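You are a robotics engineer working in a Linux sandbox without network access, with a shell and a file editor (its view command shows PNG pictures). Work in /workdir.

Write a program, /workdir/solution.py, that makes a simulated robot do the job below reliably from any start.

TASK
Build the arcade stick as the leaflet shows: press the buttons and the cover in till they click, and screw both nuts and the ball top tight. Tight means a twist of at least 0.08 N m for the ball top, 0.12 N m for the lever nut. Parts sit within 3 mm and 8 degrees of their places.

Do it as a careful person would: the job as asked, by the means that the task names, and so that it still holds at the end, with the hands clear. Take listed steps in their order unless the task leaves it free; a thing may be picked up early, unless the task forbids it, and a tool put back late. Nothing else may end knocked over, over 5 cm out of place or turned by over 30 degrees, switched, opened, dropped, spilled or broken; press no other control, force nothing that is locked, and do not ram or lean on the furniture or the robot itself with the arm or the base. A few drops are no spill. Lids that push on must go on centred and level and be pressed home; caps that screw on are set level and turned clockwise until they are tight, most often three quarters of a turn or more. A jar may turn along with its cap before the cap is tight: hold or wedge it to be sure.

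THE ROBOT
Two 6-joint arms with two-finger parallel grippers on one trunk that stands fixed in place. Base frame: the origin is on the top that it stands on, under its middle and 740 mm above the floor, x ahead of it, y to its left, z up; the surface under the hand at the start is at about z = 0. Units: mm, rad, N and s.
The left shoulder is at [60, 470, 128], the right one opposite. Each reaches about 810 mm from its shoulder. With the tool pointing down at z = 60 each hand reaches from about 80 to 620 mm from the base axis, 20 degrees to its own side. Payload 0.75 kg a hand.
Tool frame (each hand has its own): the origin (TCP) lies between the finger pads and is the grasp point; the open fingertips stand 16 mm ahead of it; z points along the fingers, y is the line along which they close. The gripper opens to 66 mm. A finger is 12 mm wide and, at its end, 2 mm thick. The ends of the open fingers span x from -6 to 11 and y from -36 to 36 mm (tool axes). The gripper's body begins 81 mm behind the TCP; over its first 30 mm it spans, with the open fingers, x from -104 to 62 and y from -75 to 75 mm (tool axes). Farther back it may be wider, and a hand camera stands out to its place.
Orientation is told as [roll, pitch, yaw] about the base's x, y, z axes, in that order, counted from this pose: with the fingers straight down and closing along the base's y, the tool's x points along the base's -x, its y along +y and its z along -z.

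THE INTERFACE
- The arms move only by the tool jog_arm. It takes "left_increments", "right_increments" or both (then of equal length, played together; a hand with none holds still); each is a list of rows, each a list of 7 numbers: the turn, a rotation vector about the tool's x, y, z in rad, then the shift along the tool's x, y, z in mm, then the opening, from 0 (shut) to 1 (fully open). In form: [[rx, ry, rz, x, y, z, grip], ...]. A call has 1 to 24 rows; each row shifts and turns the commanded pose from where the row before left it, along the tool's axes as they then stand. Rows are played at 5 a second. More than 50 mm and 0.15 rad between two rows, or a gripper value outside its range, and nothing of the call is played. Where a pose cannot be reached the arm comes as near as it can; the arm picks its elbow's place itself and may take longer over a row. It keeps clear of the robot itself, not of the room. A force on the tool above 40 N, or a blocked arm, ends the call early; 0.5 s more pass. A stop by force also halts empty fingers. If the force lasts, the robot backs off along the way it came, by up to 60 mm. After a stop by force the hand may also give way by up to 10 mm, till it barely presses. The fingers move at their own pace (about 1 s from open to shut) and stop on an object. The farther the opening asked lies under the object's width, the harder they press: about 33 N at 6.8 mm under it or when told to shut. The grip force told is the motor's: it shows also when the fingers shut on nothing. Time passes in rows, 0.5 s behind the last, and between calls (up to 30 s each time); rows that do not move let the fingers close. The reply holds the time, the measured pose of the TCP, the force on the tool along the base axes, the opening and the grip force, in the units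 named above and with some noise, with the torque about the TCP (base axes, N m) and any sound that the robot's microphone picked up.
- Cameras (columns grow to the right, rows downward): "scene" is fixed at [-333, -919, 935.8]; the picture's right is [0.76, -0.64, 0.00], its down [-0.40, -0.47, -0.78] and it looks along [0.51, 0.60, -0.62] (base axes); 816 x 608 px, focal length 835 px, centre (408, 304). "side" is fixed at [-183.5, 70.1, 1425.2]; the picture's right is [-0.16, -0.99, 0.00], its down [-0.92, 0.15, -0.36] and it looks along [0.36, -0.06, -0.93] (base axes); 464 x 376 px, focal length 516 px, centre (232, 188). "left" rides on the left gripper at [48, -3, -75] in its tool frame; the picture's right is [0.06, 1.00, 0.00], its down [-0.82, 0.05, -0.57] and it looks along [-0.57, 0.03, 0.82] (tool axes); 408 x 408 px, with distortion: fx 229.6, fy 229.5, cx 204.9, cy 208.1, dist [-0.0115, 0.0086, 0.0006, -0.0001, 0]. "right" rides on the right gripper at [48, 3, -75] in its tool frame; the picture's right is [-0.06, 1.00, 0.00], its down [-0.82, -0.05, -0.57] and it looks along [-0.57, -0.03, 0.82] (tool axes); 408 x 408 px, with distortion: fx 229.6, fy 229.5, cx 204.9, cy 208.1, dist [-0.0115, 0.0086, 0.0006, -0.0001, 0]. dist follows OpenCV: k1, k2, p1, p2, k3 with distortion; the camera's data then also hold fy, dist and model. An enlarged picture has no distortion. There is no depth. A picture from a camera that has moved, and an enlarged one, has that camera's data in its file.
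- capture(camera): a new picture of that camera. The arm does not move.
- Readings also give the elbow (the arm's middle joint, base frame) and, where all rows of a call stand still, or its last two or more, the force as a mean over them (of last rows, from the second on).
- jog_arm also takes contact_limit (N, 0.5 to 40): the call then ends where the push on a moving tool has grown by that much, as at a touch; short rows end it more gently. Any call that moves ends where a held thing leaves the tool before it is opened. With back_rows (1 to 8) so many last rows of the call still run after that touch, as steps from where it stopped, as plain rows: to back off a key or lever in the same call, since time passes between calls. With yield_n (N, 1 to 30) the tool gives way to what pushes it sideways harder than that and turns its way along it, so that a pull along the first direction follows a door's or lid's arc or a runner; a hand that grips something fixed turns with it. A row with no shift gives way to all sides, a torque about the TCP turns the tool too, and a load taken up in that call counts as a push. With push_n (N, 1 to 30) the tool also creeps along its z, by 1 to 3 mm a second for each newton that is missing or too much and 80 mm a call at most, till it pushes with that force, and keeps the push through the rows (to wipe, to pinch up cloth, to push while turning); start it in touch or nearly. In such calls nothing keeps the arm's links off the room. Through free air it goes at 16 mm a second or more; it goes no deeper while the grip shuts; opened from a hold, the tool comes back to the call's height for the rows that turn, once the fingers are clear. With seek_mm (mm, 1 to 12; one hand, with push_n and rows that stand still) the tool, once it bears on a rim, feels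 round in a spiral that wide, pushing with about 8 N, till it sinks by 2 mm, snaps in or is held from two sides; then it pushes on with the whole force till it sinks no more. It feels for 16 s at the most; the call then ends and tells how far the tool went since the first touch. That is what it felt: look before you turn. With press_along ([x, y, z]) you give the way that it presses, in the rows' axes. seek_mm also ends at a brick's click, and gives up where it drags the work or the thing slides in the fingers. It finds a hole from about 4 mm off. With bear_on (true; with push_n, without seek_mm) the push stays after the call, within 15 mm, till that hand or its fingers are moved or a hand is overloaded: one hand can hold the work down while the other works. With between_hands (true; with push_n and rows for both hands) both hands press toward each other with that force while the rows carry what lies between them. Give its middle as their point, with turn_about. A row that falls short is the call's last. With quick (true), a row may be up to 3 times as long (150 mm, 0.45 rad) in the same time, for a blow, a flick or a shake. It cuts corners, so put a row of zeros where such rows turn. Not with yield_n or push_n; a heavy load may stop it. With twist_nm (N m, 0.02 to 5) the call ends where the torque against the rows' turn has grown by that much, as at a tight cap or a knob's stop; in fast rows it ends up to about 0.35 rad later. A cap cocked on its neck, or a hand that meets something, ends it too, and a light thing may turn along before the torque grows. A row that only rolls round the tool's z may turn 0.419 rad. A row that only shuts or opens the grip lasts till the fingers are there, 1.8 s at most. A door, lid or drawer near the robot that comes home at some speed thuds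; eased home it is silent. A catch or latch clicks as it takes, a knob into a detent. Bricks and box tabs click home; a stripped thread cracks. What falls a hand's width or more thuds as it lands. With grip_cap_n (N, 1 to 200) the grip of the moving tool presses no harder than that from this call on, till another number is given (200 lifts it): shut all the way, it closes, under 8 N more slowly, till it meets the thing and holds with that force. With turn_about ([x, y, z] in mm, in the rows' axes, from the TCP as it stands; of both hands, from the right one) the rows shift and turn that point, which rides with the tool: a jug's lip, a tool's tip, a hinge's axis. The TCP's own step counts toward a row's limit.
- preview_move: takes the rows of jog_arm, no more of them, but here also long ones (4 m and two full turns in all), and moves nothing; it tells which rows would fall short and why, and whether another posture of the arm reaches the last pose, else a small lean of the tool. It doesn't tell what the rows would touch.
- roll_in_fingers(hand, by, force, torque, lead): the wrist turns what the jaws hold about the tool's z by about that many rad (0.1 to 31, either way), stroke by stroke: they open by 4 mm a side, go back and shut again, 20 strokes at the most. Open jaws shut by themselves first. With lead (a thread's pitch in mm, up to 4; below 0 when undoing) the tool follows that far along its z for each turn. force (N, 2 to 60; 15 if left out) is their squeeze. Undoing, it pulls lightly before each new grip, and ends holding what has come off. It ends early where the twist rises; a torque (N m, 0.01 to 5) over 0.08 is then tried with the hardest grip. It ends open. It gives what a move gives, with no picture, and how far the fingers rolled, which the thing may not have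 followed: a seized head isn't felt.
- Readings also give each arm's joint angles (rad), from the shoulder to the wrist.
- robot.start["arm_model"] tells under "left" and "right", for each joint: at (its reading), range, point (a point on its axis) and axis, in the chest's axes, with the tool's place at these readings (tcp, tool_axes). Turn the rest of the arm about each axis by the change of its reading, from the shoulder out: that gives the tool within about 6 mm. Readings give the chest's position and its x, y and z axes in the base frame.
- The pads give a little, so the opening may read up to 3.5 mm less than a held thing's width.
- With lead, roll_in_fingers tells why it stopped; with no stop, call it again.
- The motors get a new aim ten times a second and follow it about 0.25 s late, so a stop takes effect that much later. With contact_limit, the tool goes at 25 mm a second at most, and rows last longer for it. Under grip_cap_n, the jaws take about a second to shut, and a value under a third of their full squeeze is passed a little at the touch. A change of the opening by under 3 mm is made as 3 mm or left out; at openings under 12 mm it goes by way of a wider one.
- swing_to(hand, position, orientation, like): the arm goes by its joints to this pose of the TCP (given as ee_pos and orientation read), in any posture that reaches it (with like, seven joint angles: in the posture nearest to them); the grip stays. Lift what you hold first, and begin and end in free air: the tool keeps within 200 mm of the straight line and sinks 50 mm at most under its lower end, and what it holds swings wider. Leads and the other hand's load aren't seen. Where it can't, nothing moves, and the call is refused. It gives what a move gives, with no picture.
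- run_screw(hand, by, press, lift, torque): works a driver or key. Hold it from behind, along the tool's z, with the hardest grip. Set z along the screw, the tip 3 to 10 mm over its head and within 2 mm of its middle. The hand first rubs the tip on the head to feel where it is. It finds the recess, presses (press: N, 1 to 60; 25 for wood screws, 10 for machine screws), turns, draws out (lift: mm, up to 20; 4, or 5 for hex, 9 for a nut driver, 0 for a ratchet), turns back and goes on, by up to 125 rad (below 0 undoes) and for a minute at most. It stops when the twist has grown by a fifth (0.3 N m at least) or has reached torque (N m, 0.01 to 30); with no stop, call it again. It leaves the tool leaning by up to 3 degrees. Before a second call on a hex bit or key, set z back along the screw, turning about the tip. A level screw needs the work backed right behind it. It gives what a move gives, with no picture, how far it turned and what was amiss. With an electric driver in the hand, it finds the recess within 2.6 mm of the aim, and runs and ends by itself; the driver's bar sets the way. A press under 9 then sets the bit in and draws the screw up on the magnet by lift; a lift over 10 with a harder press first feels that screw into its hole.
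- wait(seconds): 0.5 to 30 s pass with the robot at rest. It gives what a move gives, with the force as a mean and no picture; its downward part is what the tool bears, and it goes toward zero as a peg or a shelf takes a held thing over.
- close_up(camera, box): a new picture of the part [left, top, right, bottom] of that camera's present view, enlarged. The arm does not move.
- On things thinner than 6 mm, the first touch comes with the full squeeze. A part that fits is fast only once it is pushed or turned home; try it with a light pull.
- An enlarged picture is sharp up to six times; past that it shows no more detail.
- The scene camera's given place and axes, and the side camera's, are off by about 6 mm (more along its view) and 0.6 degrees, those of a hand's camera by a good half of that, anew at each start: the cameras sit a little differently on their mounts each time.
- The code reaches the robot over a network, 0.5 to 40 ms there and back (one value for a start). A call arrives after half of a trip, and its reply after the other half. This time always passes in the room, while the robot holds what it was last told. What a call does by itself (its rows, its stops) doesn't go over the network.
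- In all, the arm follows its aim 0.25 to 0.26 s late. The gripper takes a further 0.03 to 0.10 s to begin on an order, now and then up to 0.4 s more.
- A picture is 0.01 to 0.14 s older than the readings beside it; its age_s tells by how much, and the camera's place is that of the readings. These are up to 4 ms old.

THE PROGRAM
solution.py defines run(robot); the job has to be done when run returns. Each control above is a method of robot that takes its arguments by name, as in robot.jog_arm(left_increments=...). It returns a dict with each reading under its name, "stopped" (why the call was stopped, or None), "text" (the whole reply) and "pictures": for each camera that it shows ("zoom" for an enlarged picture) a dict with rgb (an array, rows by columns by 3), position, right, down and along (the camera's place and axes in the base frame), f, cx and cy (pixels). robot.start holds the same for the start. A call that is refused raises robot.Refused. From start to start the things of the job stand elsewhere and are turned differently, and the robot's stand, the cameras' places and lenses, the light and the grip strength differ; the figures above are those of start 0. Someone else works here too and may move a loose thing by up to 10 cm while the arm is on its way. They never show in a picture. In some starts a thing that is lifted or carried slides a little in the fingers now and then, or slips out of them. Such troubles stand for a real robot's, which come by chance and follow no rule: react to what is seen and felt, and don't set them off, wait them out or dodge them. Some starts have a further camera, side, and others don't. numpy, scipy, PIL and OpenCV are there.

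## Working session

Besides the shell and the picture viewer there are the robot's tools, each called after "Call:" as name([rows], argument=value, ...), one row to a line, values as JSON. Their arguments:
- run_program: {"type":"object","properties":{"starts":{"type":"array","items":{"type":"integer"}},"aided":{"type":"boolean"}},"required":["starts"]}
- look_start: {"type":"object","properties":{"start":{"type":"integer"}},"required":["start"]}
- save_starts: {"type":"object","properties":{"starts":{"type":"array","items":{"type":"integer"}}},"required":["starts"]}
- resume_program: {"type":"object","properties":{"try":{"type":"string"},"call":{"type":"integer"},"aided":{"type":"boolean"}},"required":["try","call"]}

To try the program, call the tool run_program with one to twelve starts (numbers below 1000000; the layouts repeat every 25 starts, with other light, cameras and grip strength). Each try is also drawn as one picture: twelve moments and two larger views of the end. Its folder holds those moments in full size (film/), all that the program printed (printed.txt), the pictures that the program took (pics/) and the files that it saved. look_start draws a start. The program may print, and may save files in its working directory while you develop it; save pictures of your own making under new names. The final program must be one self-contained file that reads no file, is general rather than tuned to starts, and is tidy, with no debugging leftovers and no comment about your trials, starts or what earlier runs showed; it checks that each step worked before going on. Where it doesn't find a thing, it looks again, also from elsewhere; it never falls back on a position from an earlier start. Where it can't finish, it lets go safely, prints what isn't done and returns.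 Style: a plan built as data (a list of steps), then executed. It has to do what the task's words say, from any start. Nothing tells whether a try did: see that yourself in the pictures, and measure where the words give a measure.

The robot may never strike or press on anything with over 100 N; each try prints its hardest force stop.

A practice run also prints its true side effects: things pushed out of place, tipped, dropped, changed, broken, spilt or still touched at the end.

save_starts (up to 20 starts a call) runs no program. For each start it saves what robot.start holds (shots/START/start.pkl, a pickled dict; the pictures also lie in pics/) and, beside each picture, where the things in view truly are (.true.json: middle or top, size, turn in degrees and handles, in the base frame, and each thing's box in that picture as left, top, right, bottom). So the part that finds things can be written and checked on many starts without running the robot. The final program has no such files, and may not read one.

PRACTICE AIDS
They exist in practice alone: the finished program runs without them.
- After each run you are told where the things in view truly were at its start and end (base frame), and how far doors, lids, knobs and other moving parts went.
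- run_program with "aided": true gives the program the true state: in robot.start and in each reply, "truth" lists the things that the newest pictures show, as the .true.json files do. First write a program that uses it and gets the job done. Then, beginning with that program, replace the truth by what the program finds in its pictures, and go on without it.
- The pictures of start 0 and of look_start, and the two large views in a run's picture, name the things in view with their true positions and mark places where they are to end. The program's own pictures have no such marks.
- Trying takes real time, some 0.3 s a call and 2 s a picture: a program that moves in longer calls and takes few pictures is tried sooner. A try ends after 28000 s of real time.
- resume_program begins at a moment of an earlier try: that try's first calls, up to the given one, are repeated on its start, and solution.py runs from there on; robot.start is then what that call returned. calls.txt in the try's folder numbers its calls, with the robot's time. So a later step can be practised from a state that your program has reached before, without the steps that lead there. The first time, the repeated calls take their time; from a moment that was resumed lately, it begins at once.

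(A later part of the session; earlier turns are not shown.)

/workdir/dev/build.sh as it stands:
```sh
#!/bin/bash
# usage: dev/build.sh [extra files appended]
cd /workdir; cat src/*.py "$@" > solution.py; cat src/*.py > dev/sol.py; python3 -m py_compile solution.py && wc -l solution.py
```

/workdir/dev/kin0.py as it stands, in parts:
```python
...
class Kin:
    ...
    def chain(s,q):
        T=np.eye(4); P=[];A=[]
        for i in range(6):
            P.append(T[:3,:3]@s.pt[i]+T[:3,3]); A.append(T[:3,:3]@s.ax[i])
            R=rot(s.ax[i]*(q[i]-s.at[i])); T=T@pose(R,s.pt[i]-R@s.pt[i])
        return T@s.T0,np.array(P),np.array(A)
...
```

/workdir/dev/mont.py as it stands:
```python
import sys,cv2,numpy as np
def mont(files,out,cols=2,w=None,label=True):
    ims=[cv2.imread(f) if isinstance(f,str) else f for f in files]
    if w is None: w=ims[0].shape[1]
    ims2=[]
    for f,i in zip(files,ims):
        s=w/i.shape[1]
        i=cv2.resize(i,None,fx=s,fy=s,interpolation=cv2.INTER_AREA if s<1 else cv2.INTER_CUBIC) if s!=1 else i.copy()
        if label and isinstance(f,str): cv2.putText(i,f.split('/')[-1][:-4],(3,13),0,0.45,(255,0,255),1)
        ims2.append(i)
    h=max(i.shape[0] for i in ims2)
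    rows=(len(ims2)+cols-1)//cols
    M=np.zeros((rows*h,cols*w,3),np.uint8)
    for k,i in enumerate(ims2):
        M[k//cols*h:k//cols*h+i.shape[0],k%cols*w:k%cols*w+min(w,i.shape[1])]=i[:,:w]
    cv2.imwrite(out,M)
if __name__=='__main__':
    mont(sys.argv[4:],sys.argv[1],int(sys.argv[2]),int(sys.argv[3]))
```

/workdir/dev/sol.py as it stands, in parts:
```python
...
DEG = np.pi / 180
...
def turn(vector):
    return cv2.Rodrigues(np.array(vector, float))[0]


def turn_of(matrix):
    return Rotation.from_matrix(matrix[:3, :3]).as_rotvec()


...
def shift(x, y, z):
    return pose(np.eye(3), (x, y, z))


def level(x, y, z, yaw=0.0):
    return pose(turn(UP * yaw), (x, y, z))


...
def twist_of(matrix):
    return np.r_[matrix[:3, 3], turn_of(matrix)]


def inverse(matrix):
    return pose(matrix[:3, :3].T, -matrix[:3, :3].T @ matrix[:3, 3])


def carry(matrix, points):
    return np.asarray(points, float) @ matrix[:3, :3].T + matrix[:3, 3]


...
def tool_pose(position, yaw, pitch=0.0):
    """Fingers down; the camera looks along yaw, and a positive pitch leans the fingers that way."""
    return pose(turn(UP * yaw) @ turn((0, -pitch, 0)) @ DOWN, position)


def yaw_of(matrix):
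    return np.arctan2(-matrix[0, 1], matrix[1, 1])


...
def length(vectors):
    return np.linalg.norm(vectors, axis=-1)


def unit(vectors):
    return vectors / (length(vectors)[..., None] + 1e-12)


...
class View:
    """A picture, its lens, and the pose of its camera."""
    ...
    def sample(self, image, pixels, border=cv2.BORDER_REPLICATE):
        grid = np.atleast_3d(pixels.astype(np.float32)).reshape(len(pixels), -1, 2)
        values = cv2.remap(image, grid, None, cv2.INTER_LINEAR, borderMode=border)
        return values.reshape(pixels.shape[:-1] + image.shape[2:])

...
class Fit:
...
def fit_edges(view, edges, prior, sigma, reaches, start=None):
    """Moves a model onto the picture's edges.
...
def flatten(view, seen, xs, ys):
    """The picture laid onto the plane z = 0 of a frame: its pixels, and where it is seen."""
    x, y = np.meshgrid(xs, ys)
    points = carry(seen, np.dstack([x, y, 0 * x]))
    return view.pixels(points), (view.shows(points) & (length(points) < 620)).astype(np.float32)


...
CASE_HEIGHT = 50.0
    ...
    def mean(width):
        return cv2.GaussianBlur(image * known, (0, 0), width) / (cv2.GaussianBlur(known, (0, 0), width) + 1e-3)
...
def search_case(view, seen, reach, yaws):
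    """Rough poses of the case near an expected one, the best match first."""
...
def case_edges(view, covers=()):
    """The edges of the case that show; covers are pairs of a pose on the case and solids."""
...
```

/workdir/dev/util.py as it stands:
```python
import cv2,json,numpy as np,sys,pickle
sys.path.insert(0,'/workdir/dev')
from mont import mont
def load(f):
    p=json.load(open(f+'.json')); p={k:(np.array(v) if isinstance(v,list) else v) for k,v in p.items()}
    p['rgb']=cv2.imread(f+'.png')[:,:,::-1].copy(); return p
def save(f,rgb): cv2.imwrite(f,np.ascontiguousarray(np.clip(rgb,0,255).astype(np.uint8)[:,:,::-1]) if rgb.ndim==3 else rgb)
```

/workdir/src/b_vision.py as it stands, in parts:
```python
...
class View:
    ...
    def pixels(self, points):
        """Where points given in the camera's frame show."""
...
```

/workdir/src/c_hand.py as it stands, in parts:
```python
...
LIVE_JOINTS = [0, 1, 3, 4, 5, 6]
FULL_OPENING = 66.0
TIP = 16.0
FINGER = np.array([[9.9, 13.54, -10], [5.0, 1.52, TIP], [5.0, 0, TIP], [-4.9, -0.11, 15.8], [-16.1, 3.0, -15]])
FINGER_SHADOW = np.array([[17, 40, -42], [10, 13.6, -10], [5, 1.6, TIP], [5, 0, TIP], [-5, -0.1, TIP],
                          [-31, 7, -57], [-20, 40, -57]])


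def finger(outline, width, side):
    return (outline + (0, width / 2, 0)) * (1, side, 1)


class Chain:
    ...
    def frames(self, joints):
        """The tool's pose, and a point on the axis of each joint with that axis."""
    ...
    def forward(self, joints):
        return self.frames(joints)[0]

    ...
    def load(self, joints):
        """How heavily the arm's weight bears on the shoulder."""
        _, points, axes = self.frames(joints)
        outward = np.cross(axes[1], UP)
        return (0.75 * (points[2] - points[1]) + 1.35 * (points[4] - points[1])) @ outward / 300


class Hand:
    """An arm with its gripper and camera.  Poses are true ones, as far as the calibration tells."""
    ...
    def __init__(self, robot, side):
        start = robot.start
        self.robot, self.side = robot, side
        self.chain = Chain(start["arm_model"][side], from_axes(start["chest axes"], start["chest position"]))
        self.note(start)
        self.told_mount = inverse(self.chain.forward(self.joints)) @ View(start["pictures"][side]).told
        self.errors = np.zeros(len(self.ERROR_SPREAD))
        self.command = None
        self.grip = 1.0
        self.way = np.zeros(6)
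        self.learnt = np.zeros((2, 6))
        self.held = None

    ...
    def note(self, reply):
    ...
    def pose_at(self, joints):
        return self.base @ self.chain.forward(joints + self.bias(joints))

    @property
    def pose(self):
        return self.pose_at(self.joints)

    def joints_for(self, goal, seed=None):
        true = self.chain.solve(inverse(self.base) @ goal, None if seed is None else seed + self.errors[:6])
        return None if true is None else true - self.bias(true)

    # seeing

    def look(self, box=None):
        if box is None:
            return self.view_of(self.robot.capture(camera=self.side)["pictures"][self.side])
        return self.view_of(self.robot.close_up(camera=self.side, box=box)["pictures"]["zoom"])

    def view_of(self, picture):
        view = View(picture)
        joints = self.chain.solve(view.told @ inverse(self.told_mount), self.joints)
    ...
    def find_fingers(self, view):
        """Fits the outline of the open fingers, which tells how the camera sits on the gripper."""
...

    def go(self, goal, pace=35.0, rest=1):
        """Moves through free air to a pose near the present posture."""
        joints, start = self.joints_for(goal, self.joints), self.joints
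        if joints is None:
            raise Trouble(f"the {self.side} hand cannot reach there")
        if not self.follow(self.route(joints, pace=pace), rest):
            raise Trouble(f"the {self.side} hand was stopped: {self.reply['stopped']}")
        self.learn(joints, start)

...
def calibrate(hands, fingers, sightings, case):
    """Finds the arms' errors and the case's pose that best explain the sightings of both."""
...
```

```bash
cd /workdir && python3 - <<'EOF'
import re
p='src/c_hand.py'; s=open(p).read()
s=s.replace("FINGER = np.array([[9.9, 13.54, -10], [5.0, 1.52, TIP], [5.0, 0, TIP], [-4.9, -0.11, 15.8], [-16.1, 3.0, -15]])","FINGER = np.array([[13.3, 13.54, -10], [8.4, 1.52, TIP], [8.4, 0, TIP], [-1.5, -0.11, 15.8], [-12.7, 3.0, -15]])")
s=s.replace("""[[17, 40, -42], [10, 13.6, -10], [5, 1.6, TIP], [5, 0, TIP], [-5, -0.1, TIP],
                          [-31, 7, -57], [-20, 40, -57]])""","""[[20.4, 40, -42], [13.4, 13.6, -10], [8.4, 1.6, TIP], [8.4, 0, TIP], [-1.6, -0.1, TIP],
                          [-27.6, 7, -57], [-16.6, 40, -57]])""")
s=s.replace("""        self.told_mount = inverse(self.chain.forward(self.joints)) @ View(start["pictures"][side]).told
""","""        self.told_mount = CAMERA_MOUNTS[side]
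""")
s=s.replace("""

def finger(outline""","""CAMERA_MOUNTS = {side: pose(turn((0, 0, k * 3.43 * DEG)) @ turn((0, -35.08 * DEG, 0)) @ turn((0, 0, 90 * DEG)), (47.9, k * 2.85, z))
                 for side, k, z in (("left", -1, -75.1), ("right", 1, -73.6))}


def finger(outline""",1)
open(p,'w').write(s)
EOF
dev/build.sh; cat > dev/t2.py <<'EOF'
from util import *
from sol import *
import time
np.set_printoptions(precision=4,suppress=True,linewidth=170)
print(CAMERA_MOUNTS['left'].T, CAMERA_MOUNTS['right'].T)
np.set_printoptions(precision=2,suppress=True,linewidth=170)
class R: pass
for s in (1,7,8):
    log=pickle.load(open(f'runs/006_start{s}/log.pkl','rb'))
    r=R(); r.start=pickle.load(open(f'shots/{s}/start.pkl','rb'))
    case=log[0]['truth'][0]; K=level(*case['centre'][:2],50,case['yaw']*DEG)
    hands=[Hand(r,side) for side in ('left','right')]; fing={}; S=[]
    for h in hands:
        fing[h]=h.find_fingers(h.view_of(r.start['pictures'][h.side]))
        for e in log:
            if e['kind']=='pic' and e['side']==h.side and 'dist' in e['pic']:
                h.note(e['r']); v=h.view_of(e['pic']); t=time.time()
                tr=search_case(v,inverse(v.pose)@K,50,np.arange(-10,11,2.5)*DEG)[0]
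                f=fit_edges(v,case_edges(v),tr,(30,30,30,.1,.1,.1),(8,6,6,4,4,3,2,1.5,1.2))
                if f.share>.6 and f.matched>100 and length(f.seen[:3,3])<430: S.append((h,v.joints,f))
    print(s,len(S),time.time()-t)
    pickle.dump([(h.side,j,f) for h,j,f in S],open(f'v/sight{s}.pkl','wb'))
    for name,sub in (('all',S),('third',S[::3]),('fifth',S[::5])):
        for h in hands: h.errors=h.errors*0
        t=time.time(); C=calibrate(hands,fing,sub,K); t=time.time()-t
        print(name,len(sub),round(t,1),twist_of(inverse(K)@C)*[1,1,1,57,57,57])
        for h in hands:
            E=[]
            for hh,j,f in S:
                if hh is h:
                    tool=h.pose_at(j); true=C@inverse(f.seen)@inverse(h.mount); E.append(np.r_[true[:3,3]-tool[:3,3],turn_of(true[:3,:3]@tool[:3,:3].T)/DEG])
            E=np.array(E); print('  ',h.side,np.sqrt((E**2).mean(0)),'err',h.errors[:6]/DEG,h.errors[6:9],h.errors[12:15],'fing',twist_of(inverse(fing[h].seen)@inverse(h.mount))*[1,1,1,57,57,57])
EOF
python3 dev/t2.py
```

```text
638 solution.py
[[  0.0598   0.9982   0.       0.    ]
 [ -0.8169   0.049   -0.5747   0.    ]
 [ -0.5737   0.0344   0.8184   0.    ]
 [ 47.9     -2.85   -75.1      1.    ]] [[ -0.0598   0.9982   0.       0.    ]
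 [ -0.8169  -0.049   -0.5747   0.    ]
 [ -0.5737  -0.0344   0.8184   0.    ]
 [ 47.9      2.85   -73.6      1.    ]]
1 71 0.28887128829956055
all 71 5.5 [ 0.81 -6.62  0.    0.    0.   -0.41]
   left [0.72 0.51 3.08 0.32 0.32 0.14] err [ 1.04  0.19  0.44 -1.8   0.3   4.85] [-0.19 -1.38 -1.01] [-1.83 -3.18  1.62] fing [-0.05  0.05  0.   -0.04  0.21 -0.  ]
   right [0.62 0.61 0.6  0.08 0.13 0.07] err [ 0.24  0.34 -0.68 -2.31  4.09 -2.05] [ 0.2   1.39 -2.62] [ 0.51 -0.16 -2.52] fing [-0.08  0.04  0.05 -0.06  0.21  0.01]
third 24 2.9 [ 1.77 -6.84  0.    0.    0.   -0.55]
   left [0.7  0.58 3.19 0.34 0.34 0.15] err [ 1.07  0.28  0.35 -1.77  0.22  4.73] [-0.21 -1.45 -0.01] [-1.76 -3.11  1.64] fing [ 0.01  0.02  0.03 -0.07  0.2  -0.02]
   right [0.83 0.83 0.77 0.07 0.17 0.06] err [ 0.19  0.16  0.06 -2.29  3.5  -1.98] [0.22 1.45 0.02] [ 0.58 -0.07 -2.47] fing [-0.05  0.01  0.   -0.07  0.15 -0.01]
fifth 15 1.9 [-0.47 -7.08  0.    0.    0.   -0.48]
   left [0.76 0.56 3.19 0.33 0.36 0.15] err [ 1.08  0.21  0.2  -1.73  0.39  4.81] [-0.14  0.87 -1.34] [-1.78 -3.06  1.62] fing [-0.03  0.02  0.02 -0.05  0.15 -0.02]
   right [1.44 0.51 0.88 0.12 0.19 0.12] err [ 0.48  1.31 -1.83 -2.2   4.66 -1.68] [ 0.15 -0.87 -3.4 ] [ 0.45 -0.24 -2.42] fing [ 0.01  0.03 -0.03 -0.01  0.28  0.02]
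7 68 0.29276013374328613
all 68 7.1 [ 4.26  2.55  0.    0.    0.   -0.39]
   left [0.65 0.37 0.64 0.12 0.2  0.11] err [-0.07  0.59 -0.46  3.02 -1.93 -0.41] [-0.15  2.91 -0.18] [-2.89 -1.32 -6.63] fing [-0.08 -0.02  0.11 -0.13  0.14 -0.05]
   right [0.88 0.4  0.78 0.15 0.25 0.1 ] err [-0.67  0.2  -0.04 -0.04  1.15 -0.27] [ 0.15 -2.9  -0.67] [-1.52 -2.56 -0.24] fing [-0.16 -0.03  0.12  0.08  0.08  0.05]
third 23 3.4 [ 3.73  2.44  0.    0.    0.   -0.37]
   left [0.77 0.38 0.6  0.11 0.21 0.12] err [-0.08  0.42 -0.23  3.04 -2.04 -0.41] [-0.14  2.92 -0.16] [-2.86 -1.28 -6.54] fing [-0.02 -0.05  0.04 -0.13  0.12 -0.05]
   right [0.89 0.41 0.78 0.15 0.27 0.1 ] err [-0.63  0.29 -0.05 -0.02  1.09 -0.28] [ 0.13 -2.91 -0.26] [-1.47 -2.47 -0.13] fing [-0.07 -0.01  0.06  0.03  0.04  0.04]
fifth 14 1.9 [ 3.78  2.35  0.    0.    0.   -0.34]
   left [0.88 0.36 0.61 0.09 0.25 0.12] err [-0.11 -0.08 -0.23  3.04 -1.95 -0.42] [-0.14  2.47 -0.4 ] [-2.78 -1.32 -6.56] fing [-0.04 -0.04  0.05 -0.18  0.15 -0.07]
   right [0.94 0.43 0.79 0.17 0.27 0.1 ] err [-0.66  0.04 -0.02 -0.03  1.15 -0.31] [ 0.13 -2.46 -0.84] [-1.47 -2.5  -0.12] fing [-0.07 -0.01  0.05  0.04  0.06  0.04]
8 75 0.26595234870910645
all 75 5.6 [-0.38  0.69  0.    0.    0.   -0.38]
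   left [0.63 0.39 0.75 0.08 0.19 0.14] err [ 0.89 -0.13 -0.07 -1.18 -1.05  2.85] [-0.47  0.89 -1.3 ] [-1.01 -6.13 -2.05] fing [-0.05 -0.01  0.   -0.03  0.18 -0.01]
   right [0.47 0.27 0.42 0.09 0.14 0.05] err [-1.05 -0.33  0.2   2.33  0.73 -2.82] [ 0.47 -0.89 -0.46] [-2.75  0.83 -0.39] fing [-0.1   0.01 -0.04  0.    0.24  0.02]
third 25 1.9 [-0.19  1.22  0.    0.    0.   -0.41]
   left [0.65 0.4  0.83 0.1  0.21 0.15] err [ 0.84 -0.14 -0.18 -1.14 -1.03  2.74] [-0.48  0.97 -1.27] [-0.96 -6.09 -2.02] fing [ 0.   -0.03  0.02 -0.04  0.18 -0.02]
   right [0.49 0.27 0.42 0.1  0.13 0.05] err [-1.12 -0.25  0.2   2.32  0.71 -2.87] [ 0.48 -0.97 -0.35] [-2.82  0.87 -0.4 ] fing [-0.05  0.03  0.    0.04  0.25  0.04]
fifth 15 1.1 [-0.15  0.75  0.    0.    0.   -0.4 ]
   left [0.61 0.38 0.86 0.09 0.21 0.14] err [ 0.87 -0.13 -0.19 -1.11 -1.    2.79] [-0.47  0.97 -1.53] [-1.06 -6.04 -2.01] fing [-0.    0.   -0.   -0.01  0.14  0.01]
   right [0.56 0.27 0.42 0.1  0.13 0.06] err [-1.06 -0.35  0.24  2.37  0.74 -2.78] [ 0.47 -0.97 -0.59] [-2.74  0.88 -0.41] fing [-0.05 -0.01  0.02  0.02  0.26  0.02]
```

```bash
cd /workdir
cat > src/d_bench.py <<'EOF'


# ---------------------------------------------------------------- the bench

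CASE_AREA = level(270, 0, CASE_HEIGHT, -90 * DEG)
WIDE_SEARCH, NEAR_SEARCH = (8, 6, 6, 4, 4, 3, 2, 1.5, 1.2), (4, 3, 2, 1.5, 1.2)
# Looks of the left hand, mirrored for the right: aim (x, y), yaw and pitch in degrees, distance.
CALIBRATION_LOOKS = [((0, 30), 0, 0, 290), ((-10, -20), 45, 0, 220), ((20, 80), 0, 0, 170),
                     ((-20, 40), -50, 28, 310), ((0, 50), -95, 32, 320), ((10, 50), -130, 20, 260),
                     ((-10, -10), -140, 0, 230), ((20, -30), -70, 0, 190), ((-20, 60), -90, -8, 200)]
SURVEY_LOOKS = [((300, 70), -90, 0, 390), ((300, 230), -90, 0, 390), ((330, 350), 90, 0, 390), ((340, 490), 90, 5, 390)]


def sight_pose(target, yaw, pitch, distance, angle=10 * DEG):
    """The tool's pose that shows a target at a distance, this far off the fingers' direction."""
    sight = np.array([48 - distance * np.sin(angle), 0, distance * np.cos(angle) - 75])
    return tool_pose(target, yaw, pitch) @ shift(*-sight)


class Bench:
    def __init__(self, robot):
        self.robot = robot
        self.hands = [Hand(robot, side) for side in ("left", "right")]
        self.case = CASE_AREA

    def park(self, hand):
        hand.go(tool_pose((330, hand.sign * 400, 240), 0))

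    def sight_case(self, view, reach, turns):
        trials = search_case(view, inverse(view.pose) @ self.case, reach, np.arange(-turns, turns + 1, 2.5) * DEG)
        fits = [fit_edges(view, case_edges(view), trial, (30, 30, 30, 0.1, 0.1, 0.1), WIDE_SEARCH) for trial in trials[:3]]
        best = max(fits, key=lambda fit: fit.matched)
        print('case', best.matched, best.tried)
        return best if best.share > 0.65 and best.matched > 150 else None

    def calibrate(self):
        fingers = {hand: hand.find_fingers(hand.look()) for hand in self.hands}
        sightings = []
        self.park(self.hands[1])
        for hand in self.hands:
            for (x, y), yaw, pitch, distance in CALIBRATION_LOOKS:
                hand.go(sight_pose(self.case[:3, 3] + (x, hand.sign * y, 0), hand.sign * yaw * DEG, pitch * DEG, distance))
                view = hand.look()
                known = sum(seen_by is hand for seen_by, _, _ in sightings)
                fit = self.sight_case(view, *((30, 5) if known else (110, 20)))
                if fit:
                    sightings.append((hand, view.joints, fit))
                    if len(sightings) == 1:
                        seen = view.pose @ fit.seen
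                        self.case = level(*seen[:2, 3], CASE_HEIGHT, yaw_of(seen))
                    if known in (0, 3):
                        self.case = calibrate(self.hands, fingers, sightings, self.case)
            self.park(hand)
        self.case = calibrate(self.hands, fingers, sightings, self.case)
        self.sightings, self.fingers = sightings, fingers
EOF
python3 - <<'EOF'
p='src/c_hand.py'; s=open(p).read()
s=s.replace("self.robot, self.side = robot, side\n","self.robot, self.side, self.sign = robot, side, 1 if side == \"left\" else -1\n")
open(p,'w').write(s)
EOF
cat > dev/t3.py <<'EOF'
from util import *
from sol import *
np.set_printoptions(precision=2,suppress=True,linewidth=170)
class R: pass
r=R(); r.start=pickle.load(open(f'shots/0/start.pkl','rb'))
b=Bench(r)
for h in b.hands:
  for c in ((245,-30),(290,35)):
    for (x,y),yaw,pitch,d in CALIBRATION_LOOKS:
        G=sight_pose(np.array([c[0]+x,c[1]+h.sign*y,50]),h.sign*yaw*DEG,pitch*DEG,d); q=h.joints_for(G)
        print(h.side,G[:3,3],q,None if q is None else h.chain.frames(q)[1][2])
  for (x,y),yaw,pitch,d in SURVEY_LOOKS:
        G=sight_pose(np.array([x,h.sign*y,0]),h.sign*yaw*DEG,pitch*DEG,d); q=h.joints_for(G)
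        print('S',h.side,G[:3,3],q,None if q is None else h.chain.frames(q)[1][2])
EOF
dev/build.sh; python3 dev/t3.py
```

```text
693 solution.py
left [242.64   0.   260.59] [1.2  0.72 0.35 0.   2.08 1.2 ] [147.65 244.71 315.13]
left [241.93 -43.07 191.66] [1.23 0.87 0.31 0.   1.96 2.01] [149.38 218.18 276.55]
left [283.48  50.   142.42] [1.08 0.42 1.26 0.   1.46 1.08] [143.61 313.09 376.67]
left [152.2   96.76 250.6 ] [ 1.47 -0.18  1.78 -0.29  1.15  0.66] [ 60.42 466.8  433.69]
left [256.65 153.16 249.64] [ 0.8  -0.21  1.83  0.45  1.17 -0.96] [ 56.98 473.31 433.67]
left [293.08  65.38 221.11] [ 0.9   0.31  1.21  0.34  1.54 -1.36] [151.86 353.3  395.19]
left [228.82 -45.18 201.51] None None
left [270.13 -74.1  162.11] None None
left [225.    -0.11 168.93] [ 1.25  0.64  0.82 -0.05  1.82 -0.33] [131.31 255.03 333.32]
left [287.64  65.   260.59] [1.06 0.42 0.87 0.   1.85 1.06] [146.43 316.44 377.8 ]
left [286.93  21.93 191.66] [1.1  0.54 0.91 0.   1.69 1.89] [152.45 287.66 355.28]
left [328.48 115.   142.42] [0.92 0.32 1.43 0.   1.4  0.92] [150.42 350.63 394.5 ]
left [197.2  161.76 250.6 ] [ 1.26 -0.36  1.94 -0.2   1.11  0.43] [ 44.23 518.83 429.39]
left [301.65 218.16 249.64] [ 0.53 -0.23  1.84  0.52  1.3  -1.21] [ 52.22 474.73 433.57]
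left [338.08 130.38 221.11] [ 0.73  0.25  1.31  0.35  1.58 -1.54] [158.27 382.44 403.91]
left [273.82  19.82 201.51] [ 1.13  0.52  0.9  -0.    1.72 -1.32] [146.55 287.91 357.79]
left [315.13  -9.1  162.11] [ 1.08  0.75  0.64 -0.    1.76 -0.14] [176.63 251.15 306.79]
left [270.    64.89 168.93] [ 1.12  0.44  1.16 -0.06  1.67 -0.45] [139.21 306.88 374.1 ]
S left [300.    89.72 309.08] [ 1.01  0.44  0.66 -0.    2.04 -0.56] [157.16 316.2  373.67]
S left [300.   249.72 309.08] [ 0.74 -0.08  1.39 -0.    1.83 -0.83] [ 86.58 445.78 431.58]
S left [330.   330.28 309.08] [ 0.48 -0.15  1.47  0.    1.82  2.05] [ 72.18 463.87 433.4 ]
S left [340.   443.41 306.18] [ 0.16 -0.22  1.55 -0.09  1.82  1.7 ] [ 52.22 471.4  433.6 ]
right [242.64 -60.   260.59] [1.15 0.34 0.99 0.   1.81 1.15] [ 123.99 -326.49  390.36]
right [241.93 -16.93 191.66] [1.19 0.47 1.02 0.   1.65 1.97] [ 130.49 -294.61  368.43]
right [ 283.48 -110.    142.42] [1.01 0.24 1.54 0.   1.36 1.01] [ 128.75 -359.32  404.65]
right [ 152.2  -156.76  250.6 ] [ 1.44 -0.38  1.96 -0.28  1.16  0.62] [  52.6  -525.99  428.46]
right [ 256.65 -213.16  249.64] [ 0.63 -0.34  1.95  0.5   1.26 -1.11] [  24.32 -496.17  430.51]
right [ 293.08 -125.38  221.11] [ 0.81  0.15  1.45  0.35  1.51 -1.47] [ 130.65 -395.41  416.  ]
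right [228.82 -14.82 201.51] [ 1.22  0.46  1.   -0.    1.68 -1.23] [ 125.06 -294.55  369.91]
right [270.13  14.1  162.11] [ 1.16  0.65  0.81 -0.    1.68 -0.06] [ 151.4  -259.5   330.23]
right [225.   -59.89 168.93] [ 1.21  0.39  1.24 -0.05  1.65 -0.36] [ 119.42 -312.34  383.23]
right [287.64   5.   260.59] None None
right [286.93  48.07 191.66] None None
right [328.48 -45.   142.42] [1.01 0.53 1.09 0.   1.52 1.01] [ 168.5  -298.36  356.71]
right [197.2  -91.76 250.6 ] [ 1.32 -0.14  1.74 -0.23  1.12  0.51] [  63.91 -454.49  433.33]
right [ 301.65 -148.16  249.64] [ 0.71 -0.09  1.71  0.48  1.22 -1.04] [  83.89 -449.34  432.11]
right [338.08 -60.38 221.11] [ 0.84  0.45  1.01  0.35  1.64 -1.4 ] [ 182.56 -333.97  372.95]
right [273.82  50.18 201.51] None None
right [315.13  79.1  162.11] None None
right [270.     5.11 168.93] [ 1.18  0.77  0.58 -0.06  1.92 -0.41] [ 157.27 -237.08  300.82]
S right [300.   -89.72 309.08] [ 1.01  0.44  0.66 -0.    2.04 -0.56] [ 157.03 -316.25  373.92]
S right [ 300.   -249.72  309.08] [ 0.74 -0.08  1.39 -0.    1.83 -0.83] [  86.44 -445.69  431.63]
S right [ 330.   -330.28  309.08] [ 0.48 -0.15  1.47  0.    1.82  2.05] [  72.02 -463.73  433.44]
S right [ 340.   -443.41  306.18] [ 0.16 -0.22  1.55 -0.09  1.82  1.7 ] [  52.13 -471.17  433.64]
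```

```bash
cd /workdir && python3 - <<'EOF'
p='src/c_hand.py'; s=open(p).read()
s=s.replace('''    # seeing
''','''    def allows(self, joints):
        """Whether a posture keeps off the joints' stops and the elbow off the room beside the bench."""
        low, high = self.chain.limits.T
        return bool((joints > low + JOINT_MARGINS).all() and (joints < high - 0.06).all()
                    and abs(self.chain.frames(joints)[1][2, 1]) < ELBOW_ROOM)

    def reach(self, goal, seed=None):
        joints = self.joints_for(goal, seed)
        return joints if joints is not None and self.allows(joints) else None

    def reach_near(self, goal):
        """A posture for a pose that may give way toward the middle of the arm's range."""
        outward = (goal[:3, 3] - self.chain.shoulder) * (1, 1, 0)
        way = unit(outward) * np.sign(400 - length(outward))
        for distance in range(0, 200, 15):
            joints = self.reach(shift(*way * distance) @ goal)
            if joints is not None:
                return joints
        return None

    # seeing
''')
s=s.replace('''FULL_OPENING = 66.0
''','''JOINT_MARGINS = np.array([0.06, 0.06, 0.25, 0.06, 0.06, 0.06])
ELBOW_ROOM = 500.0
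FULL_OPENING = 66.0
''')
s=s.replace('''    def go(self, goal, pace=35.0, rest=1):
        """Moves through free air to a pose near the present posture."""
        joints, start = self.joints_for(goal, self.joints), self.joints
''','''    def go(self, joints, pace=35.0, rest=1):
        """Moves through free air to a posture."""
        start = self.joints
''')
open(p,'w').write(s)
p='src/d_bench.py'; s=open(p).read()
s=s.replace("hand.go(tool_pose((330, hand.sign * 400, 240), 0))","hand.go(hand.reach(tool_pose((330, hand.sign * 400, 240), 0)))")
s=s.replace("hand.go(sight_pose(self.case[:3, 3] + (x, hand.sign * y, 0), hand.sign * yaw * DEG, pitch * DEG, distance))","hand.go(hand.reach_near(sight_pose(self.case[:3, 3] + (x, hand.sign * y, 0), hand.sign * yaw * DEG, pitch * DEG, distance)))")
open(p,'w').write(s)
EOF
cat > dev/x1.py <<'EOF'


import pickle
def pack(view):
    return dict(rgb=view.rgb, focal=view.focal, centre=view.centre, dist=view.dist, pose=view.pose, free=view.free.astype(np.uint8), joints=view.joints)
def run(robot):
    np.set_printoptions(precision=2,suppress=True,linewidth=170)
    b=Bench(robot); b.calibrate(); print(b.case[:3,3], yaw_of(b.case)/DEG)
    for h in b.hands: print(h.errors[:6]/DEG,h.errors[6:9],h.errors[12:15],h.learnt*1000)
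    views=[]
    for h in b.hands:
        for (x,y),yaw,pitch,d in SURVEY_LOOKS:
            q=h.reach_near(sight_pose(np.array([x,h.sign*y,0]),h.sign*yaw*DEG,pitch*DEG,d)); h.go(q)
            print(h.pose[:3,3]-h.pose_at(q)[:3,3])
            for box in (None,[0,0,208,208],[200,0,408,208]): views.append(pack(h.look(box)))
        b.park(h)
    pickle.dump(dict(views=views,case=b.case,errors=[h.errors for h in b.hands],learnt=[h.learnt for h in b.hands]),open('survey.pkl','wb'))
EOF
dev/build.sh dev/x1.py
```

```text
732 solution.py
```

Call:
run_program(starts=[3])

```text
start 3: the program ran to its end; ended at 115 s after 79 calls; force stops 0; side effects: none; picture: runs/008_start3/film.png
truly, at the start (base frame, mm): arcade stick case middle [260.0, -22.0, 29.0], turned -87.0 degrees; lever unit middle [217.0, 442.0, 35.0], turned -90.0 degrees; shaft sleeve middle [521.0, 398.0, 16.0], turned -179.0 degrees; dust disc middle [288.0, 358.0, 9.0], turned 95.0 degrees; encoder board middle [290.0, 232.0, 11.0], turned -90.0 degrees; large push button middle [284.0, -310.0, 17.0], turned -90.0 degrees; large push button middle [417.0, -106.0, 13.0], turned 114.0 degrees; large push button middle [63.0, -324.0, 13.0], turned -21.0 degrees; large push button middle [506.0, -398.0, 13.0], turned 151.0 degrees; large push button middle [247.0, -466.0, 13.0], turned 43.0 degrees; large push button middle [346.0, -310.0, 17.0], turned -90.0 degrees; large push button middle [381.0, -458.0, 13.0], turned -21.0 degrees; large push button middle [422.0, -168.0, 13.0], turned 18.0 degrees; small push button middle [236.0, -343.0, 17.0], turned -146.0 degrees; small push button middle [284.0, -248.0, 17.0], turned -90.0 degrees; small push button middle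 [415.0, -276.0, 17.0], turned 89.0 degrees
truly, at the end (base frame, mm): arcade stick case middle [260.0, -22.0, 29.0], turned -87.0 degrees; lever unit middle [217.0, 442.0, 35.0], turned -90.0 degrees; shaft sleeve middle [521.0, 398.0, 16.0], turned -179.0 degrees; dust disc middle [288.0, 358.0, 9.0], turned 95.0 degrees; encoder board middle [290.0, 232.0, 11.0], turned -90.0 degrees; large push button middle [284.0, -310.0, 17.0], turned -90.0 degrees; large push button middle [417.0, -106.0, 13.0], turned 114.0 degrees; large push button middle [63.0, -324.0, 13.0], turned -21.0 degrees; large push button middle [506.0, -398.0, 13.0], turned 151.0 degrees; large push button middle [247.0, -466.0, 13.0], turned 43.0 degrees; large push button middle [346.0, -310.0, 17.0], turned -90.0 degrees; large push button middle [381.0, -458.0, 13.0], turned -21.0 degrees; large push button middle [422.0, -168.0, 13.0], turned 18.0 degrees; small push button middle [236.0, -343.0, 17.0], turned -146.0 degrees; small push button middle [284.0, -248.0, 17.0], turned -90.0 degrees; small push button middle [415.0, -276.0, 17.0], turned 89.0 degrees
case 700 932
case 799 1014
case 356 442
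case 848 1175
case 840 1249
case 603 1100
case 680 969
case 543 761
case 739 1061
case 836 1010
case 715 891
case 428 508
case 993 1178
case 1071 1233
case 883 1073
case 711 806
case 554 615
case 879 1018
[258.36 -20.75  50.  ] -87.04276967784824
[ 0.83 -0.37  0.56 -1.62 -0.8   2.73] [-0.4   0.22 -0.08] [-2.74 -1.71 -2.4 ] [[-0.33  1.29  5.12 -0.91 -2.61 -0.64]
 [-0.66 -2.43  2.22  0.03 -3.61 -0.67]]
[-0.8  -0.02  0.21  1.92  0.91 -2.04] [ 0.4  -0.22 -0.57] [-2.46  2.29 -2.43] [[ 0.58 -1.15  4.36  0.36 -3.86 -1.03]
 [-1.22 -3.66  5.17 -0.49 -2.44 -0.77]]
[-0.85  0.01  0.98]
[ 0.46  1.23 -0.2 ]
[-0.32 -0.03  0.23]
[-1.52 -0.06 -0.39]
[0.01 0.24 0.91]
[-0.66  0.2   0.84]
[-0.28 -0.31  1.3 ]
[ 0.67  0.42 -0.16]
```

```bash
cd /workdir && cat >> dev/util.py <<'EOF'
def unpack(d):
    import sol
    v=sol.View(dict(rgb=d['rgb'],f=d['focal'][0],fy=d['focal'][1],cx=d['centre'][0]+.5,cy=d['centre'][1]+.5,dist=d['dist'],right=[1,0,0],down=[0,1,0],along=[0,0,1],position=[0,0,0]))
    v.pose=d['pose']; v.free=d['free'].astype(np.float32); v.joints=d['joints']; return v
EOF
cat > dev/t4.py <<'EOF'
from util import *
from sol import *
D=pickle.load(open(sys.argv[1]+'/survey.pkl','rb'))
V=[unpack(d) for d in D['views']]
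mont([(v.rgb*(0.6+0.4*v.free[...,None])).astype(np.uint8)[:,:,::-1] for v in V[::3]],'v/a.png',4,408)
# ortho mosaic
xs,ys=np.arange(-100,720,1.),np.arange(-680,680,1.)
best=np.full((len(ys),len(xs)),1e9); im=np.zeros((len(ys),len(xs),3),np.uint8)
for v in V:
    px,k=flatten(v,inverse(v.pose),xs,ys); x,y=np.meshgrid(xs,ys); d=np.sqrt((x-v.pose[0,3])**2+(y-v.pose[1,3])**2+v.pose[2,3]**2)**2/v.focal[0]+1e9*(1-k)
    m=d<best; im[m]=v.sample(v.rgb,px)[m]; best[m]=d[m]
save('v/b.png',im.transpose(1,0,2)[::-1,::-1])
EOF
python3 dev/t4.py runs/008_start3
```

```text
(no output)
```

View /workdir/v/a.png

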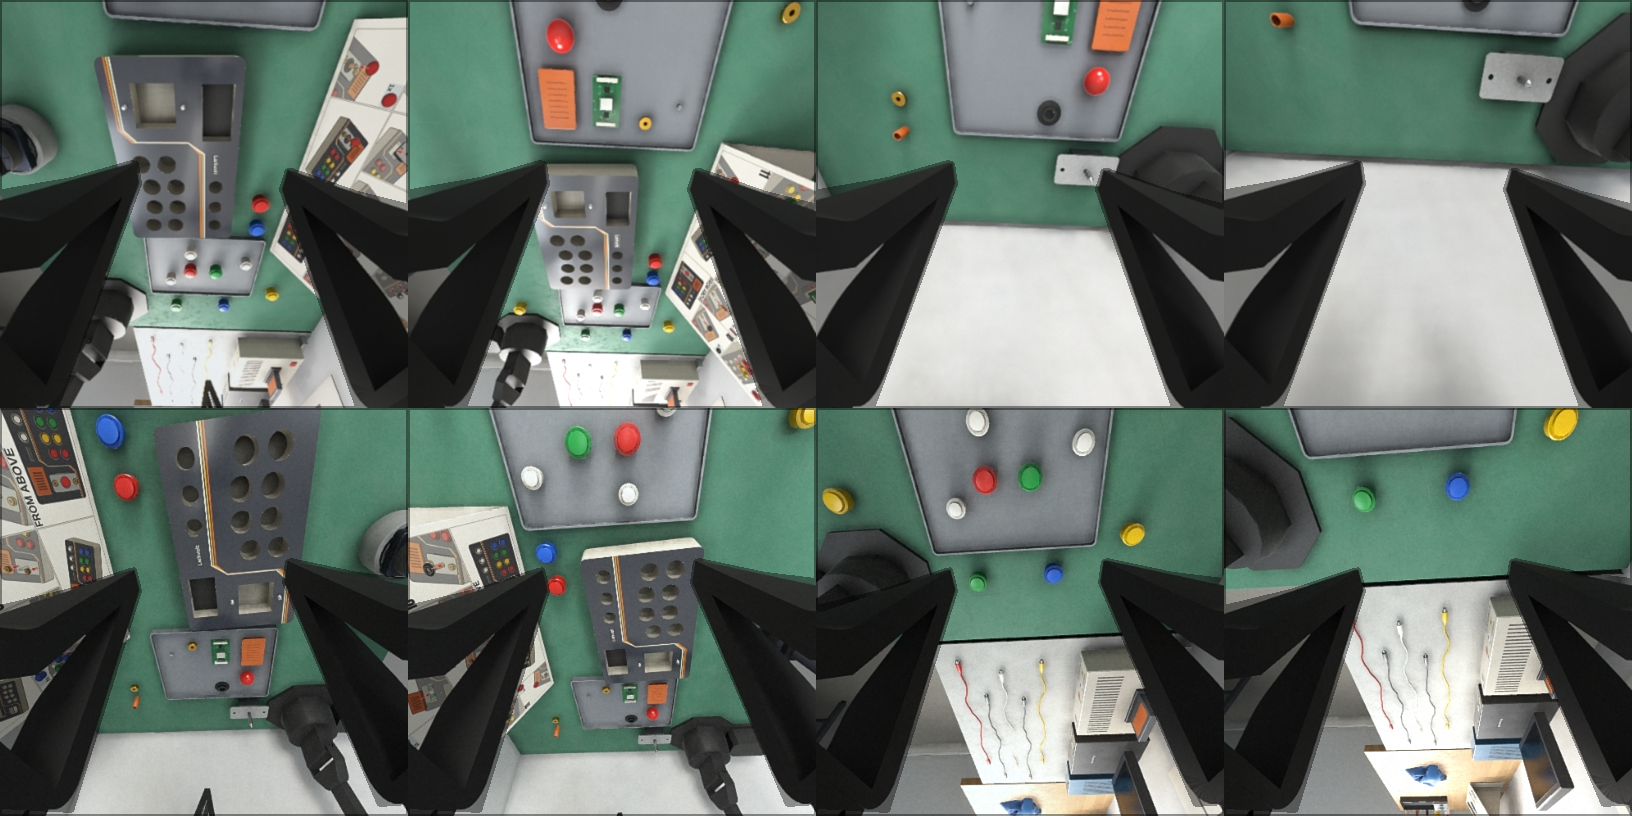

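View /workdir/v/b.png

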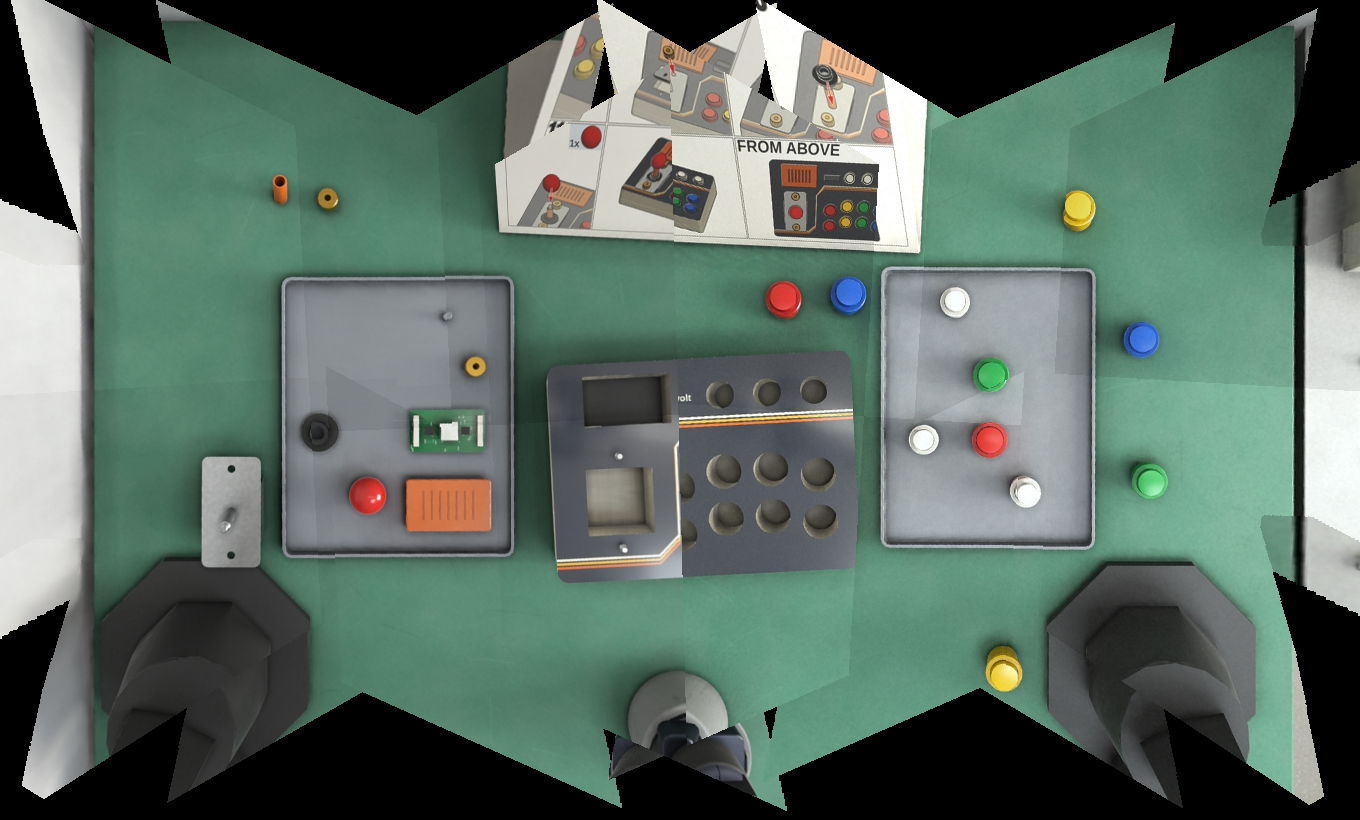

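```bash
cd /workdir && tail -3 runs/008_start3/calls.txt | cut -c1-200 && cat > dev/x2.py <<'EOF'


import pickle,os
def pack(view):
    return dict(rgb=view.rgb, focal=view.focal, centre=view.centre, dist=view.dist, pose=view.pose, free=view.free.astype(np.uint8), joints=view.joints)
def run(robot):
    np.set_printoptions(precision=2,suppress=True,linewidth=170)
    print(os.getcwd(), list(robot.start))
    D=pickle.load(open('/workdir/runs/008_start3/survey.pkl','rb'))
    now=robot.start
    robot.start=pickle.load(open('/workdir/shots/3/start.pkl','rb'))
    b=Bench(robot); b.case=D['case']
    for h,e,l in zip(b.hands,D['errors'],D['learnt']): h.errors=e; h.learnt=l; h.note(now)
    L,R=b.hands; out={}
    def snap(h,name,p,size,looks):
        for yaw,pitch,d in looks:
            q=h.reach(sight_pose(np.array(p,float),yaw*DEG,pitch*DEG,d))
            if q is None: print('no',name,yaw,pitch); continue
            h.go(q)
            v=View(now0[h.side]); c=v.pixels(carry(inverse(h.pose@h.mount),p)); r=max(34,size/2/d*230)
            c=np.clip(c,r,408-r)
            out.setdefault(name,[]).append(pack(h.look([int(c[0]-r),int(c[1]-r),int(c[0]-r)+int(2*r),int(c[1]-r)+int(2*r)])))
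    now0=robot.start['pictures']
    snap(L,'nut',(522,352,5),40,[(0,0,160),(-20,45,190),(60,45,190)])
    snap(L,'sleeve',(521,398,16),50,[(0,0,160),(0,50,190),(60,45,190)])
    snap(L,'peg',(405,233,10),40,[(-30,0,170),(-40,45,200)])
    snap(L,'board',(290,232,10),100,[(0,0,190),(-90,0,190),(-120,40,220),(-170,35,220),(20,40,230)])
    snap(L,'cover',(215,232,8),110,[(0,0,190),(-90,0,190),(-130,40,220),(-170,35,220),(20,35,230)])
    snap(L,'ball',(225,313,20),55,[(0,0,190),(-140,40,220),(-170,40,220),(80,40,220)])
    snap(L,'disc',(288,358,8),55,[(0,0,180),(-150,40,220),(90,45,220),(130,45,220)])
    snap(L,'lever',(217,442,35),130,[(90,20,220),(90,45,250),(140,45,250),(160,55,270)])
    b.park(L)
    snap(R,'large',(506,-398,13),50,[(0,0,160),(0,50,190),(-60,50,190)])
    snap(R,'small',(415,-276,17),50,[(0,0,160),(20,50,190),(80,50,190)])
    snap(R,'pocket',carry(b.case,(-92,-26,0)),130,[(70,20,220),(100,35,230)])
    b.park(R)
    snap(L,'pocket',carry(b.case,(-92,-26,0)),130,[(0,0,190),(-90,40,220)])
    snap(L,'stud',carry(b.case,(-92,14,4)),30,[(0,0,150),(-90,45,190)])
    snap(L,'bpocket',carry(b.case,(-82,62,0)),110,[(0,0,190),(-90,30,220),(0,35,220)])
    snap(L,'hole',carry(b.case,(-6,-17,0)),60,[(-70,0,150),(-70,35,190)])
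    b.park(L)
    pickle.dump(out,open('geo.pkl','wb'))
EOF
dev/build.sh dev/x2.py
```

```text
77 110.3 s close_up
78 110.3 s close_up
79 114.7 s jog_arm
757 solution.py
```

Call:
resume_program(try="008_start3", call=79)

```text
start 3: the program ran to its end; ended at 390 s after 116 calls; force stops 0; side effects: none; picture: runs/009_start3/film.png
truly, at the start (base frame, mm): arcade stick case middle [260.0, -22.0, 29.0], turned -87.0 degrees; lever unit middle [217.0, 442.0, 35.0], turned -90.0 degrees; shaft sleeve middle [521.0, 398.0, 16.0], turned -179.0 degrees; dust disc middle [288.0, 358.0, 9.0], turned 95.0 degrees; encoder board middle [290.0, 232.0, 11.0], turned -90.0 degrees; large push button middle [284.0, -310.0, 17.0], turned -90.0 degrees; large push button middle [417.0, -106.0, 13.0], turned 114.0 degrees; large push button middle [63.0, -324.0, 13.0], turned -21.0 degrees; large push button middle [506.0, -398.0, 13.0], turned 151.0 degrees; large push button middle [247.0, -466.0, 13.0], turned 43.0 degrees; large push button middle [346.0, -310.0, 17.0], turned -90.0 degrees; large push button middle [381.0, -458.0, 13.0], turned -21.0 degrees; large push button middle [422.0, -168.0, 13.0], turned 18.0 degrees; small push button middle [236.0, -343.0, 17.0], turned -146.0 degrees; small push button middle [284.0, -248.0, 17.0], turned -90.0 degrees; small push button middle [415.0, -276.0, 17.0], turned 89.0 degrees
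truly, at the end (base frame, mm): arcade stick case middle [260.0, -22.0, 29.0], turned -87.0 degrees; lever unit middle [217.0, 442.0, 35.0], turned -90.0 degrees; shaft sleeve middle [521.0, 398.0, 16.0], turned -179.0 degrees; dust disc middle [288.0, 358.0, 9.0], turned 95.0 degrees; encoder board middle [290.0, 232.0, 11.0], turned -90.0 degrees; large push button middle [284.0, -310.0, 17.0], turned -90.0 degrees; large push button middle [417.0, -106.0, 13.0], turned 114.0 degrees; large push button middle [63.0, -324.0, 13.0], turned -21.0 degrees; large push button middle [506.0, -398.0, 13.0], turned 151.0 degrees; large push button middle [247.0, -466.0, 13.0], turned 43.0 degrees; large push button middle [346.0, -310.0, 17.0], turned -90.0 degrees; large push button middle [381.0, -458.0, 13.0], turned -21.0 degrees; large push button middle [422.0, -168.0, 13.0], turned 18.0 degrees; small push button middle [236.0, -343.0, 17.0], turned -146.0 degrees; small push button middle [284.0, -248.0, 17.0], turned -90.0 degrees; small push button middle [415.0, -276.0, 17.0], turned 89.0 degrees
/workdir/runs/009_start3 ['stopped', 'text', 'clock', 'left_ee_pos', 'left_orientation', 'left_force', 'left_wrist_torque', 'left_width', 'left_finger_force', 'left_joint angles', 'left_elbow', 'right_ee_pos', 'right_orientation', 'right_force', 'right_wrist_torque', 'right_width', 'right_finger_force', 'right_joint angles', 'right_elbow', "right joints allow a turn about the tool's z of", 'chest position', 'chest axes', 'pictures', 'arm_model']
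no lever 90 20
no lever 160 55
```

```bash
cd /workdir && cat > dev/t5.py <<'EOF'
from util import *
from sol import *
G=pickle.load(open('runs/009_start3/geo.pkl','rb'))
def show(names,f):
    ims=[]
    for n in names:
        for i,d in enumerate(G[n]):
            im=d['rgb'][:,:,::-1].copy(); cv2.putText(im,f'{n}{i}',(3,14),0,.5,(255,0,255),1); ims.append(im)
    mont(ims,f,5,360)
show(['nut','sleeve','peg','large','small','stud','disc'],'v/a.png')
show(['board','cover','ball','lever','hole'],'v/b.png')
show(['pocket','bpocket'],'v/c.png')
EOF
python3 dev/t5.py
```

```text
(no output)
```

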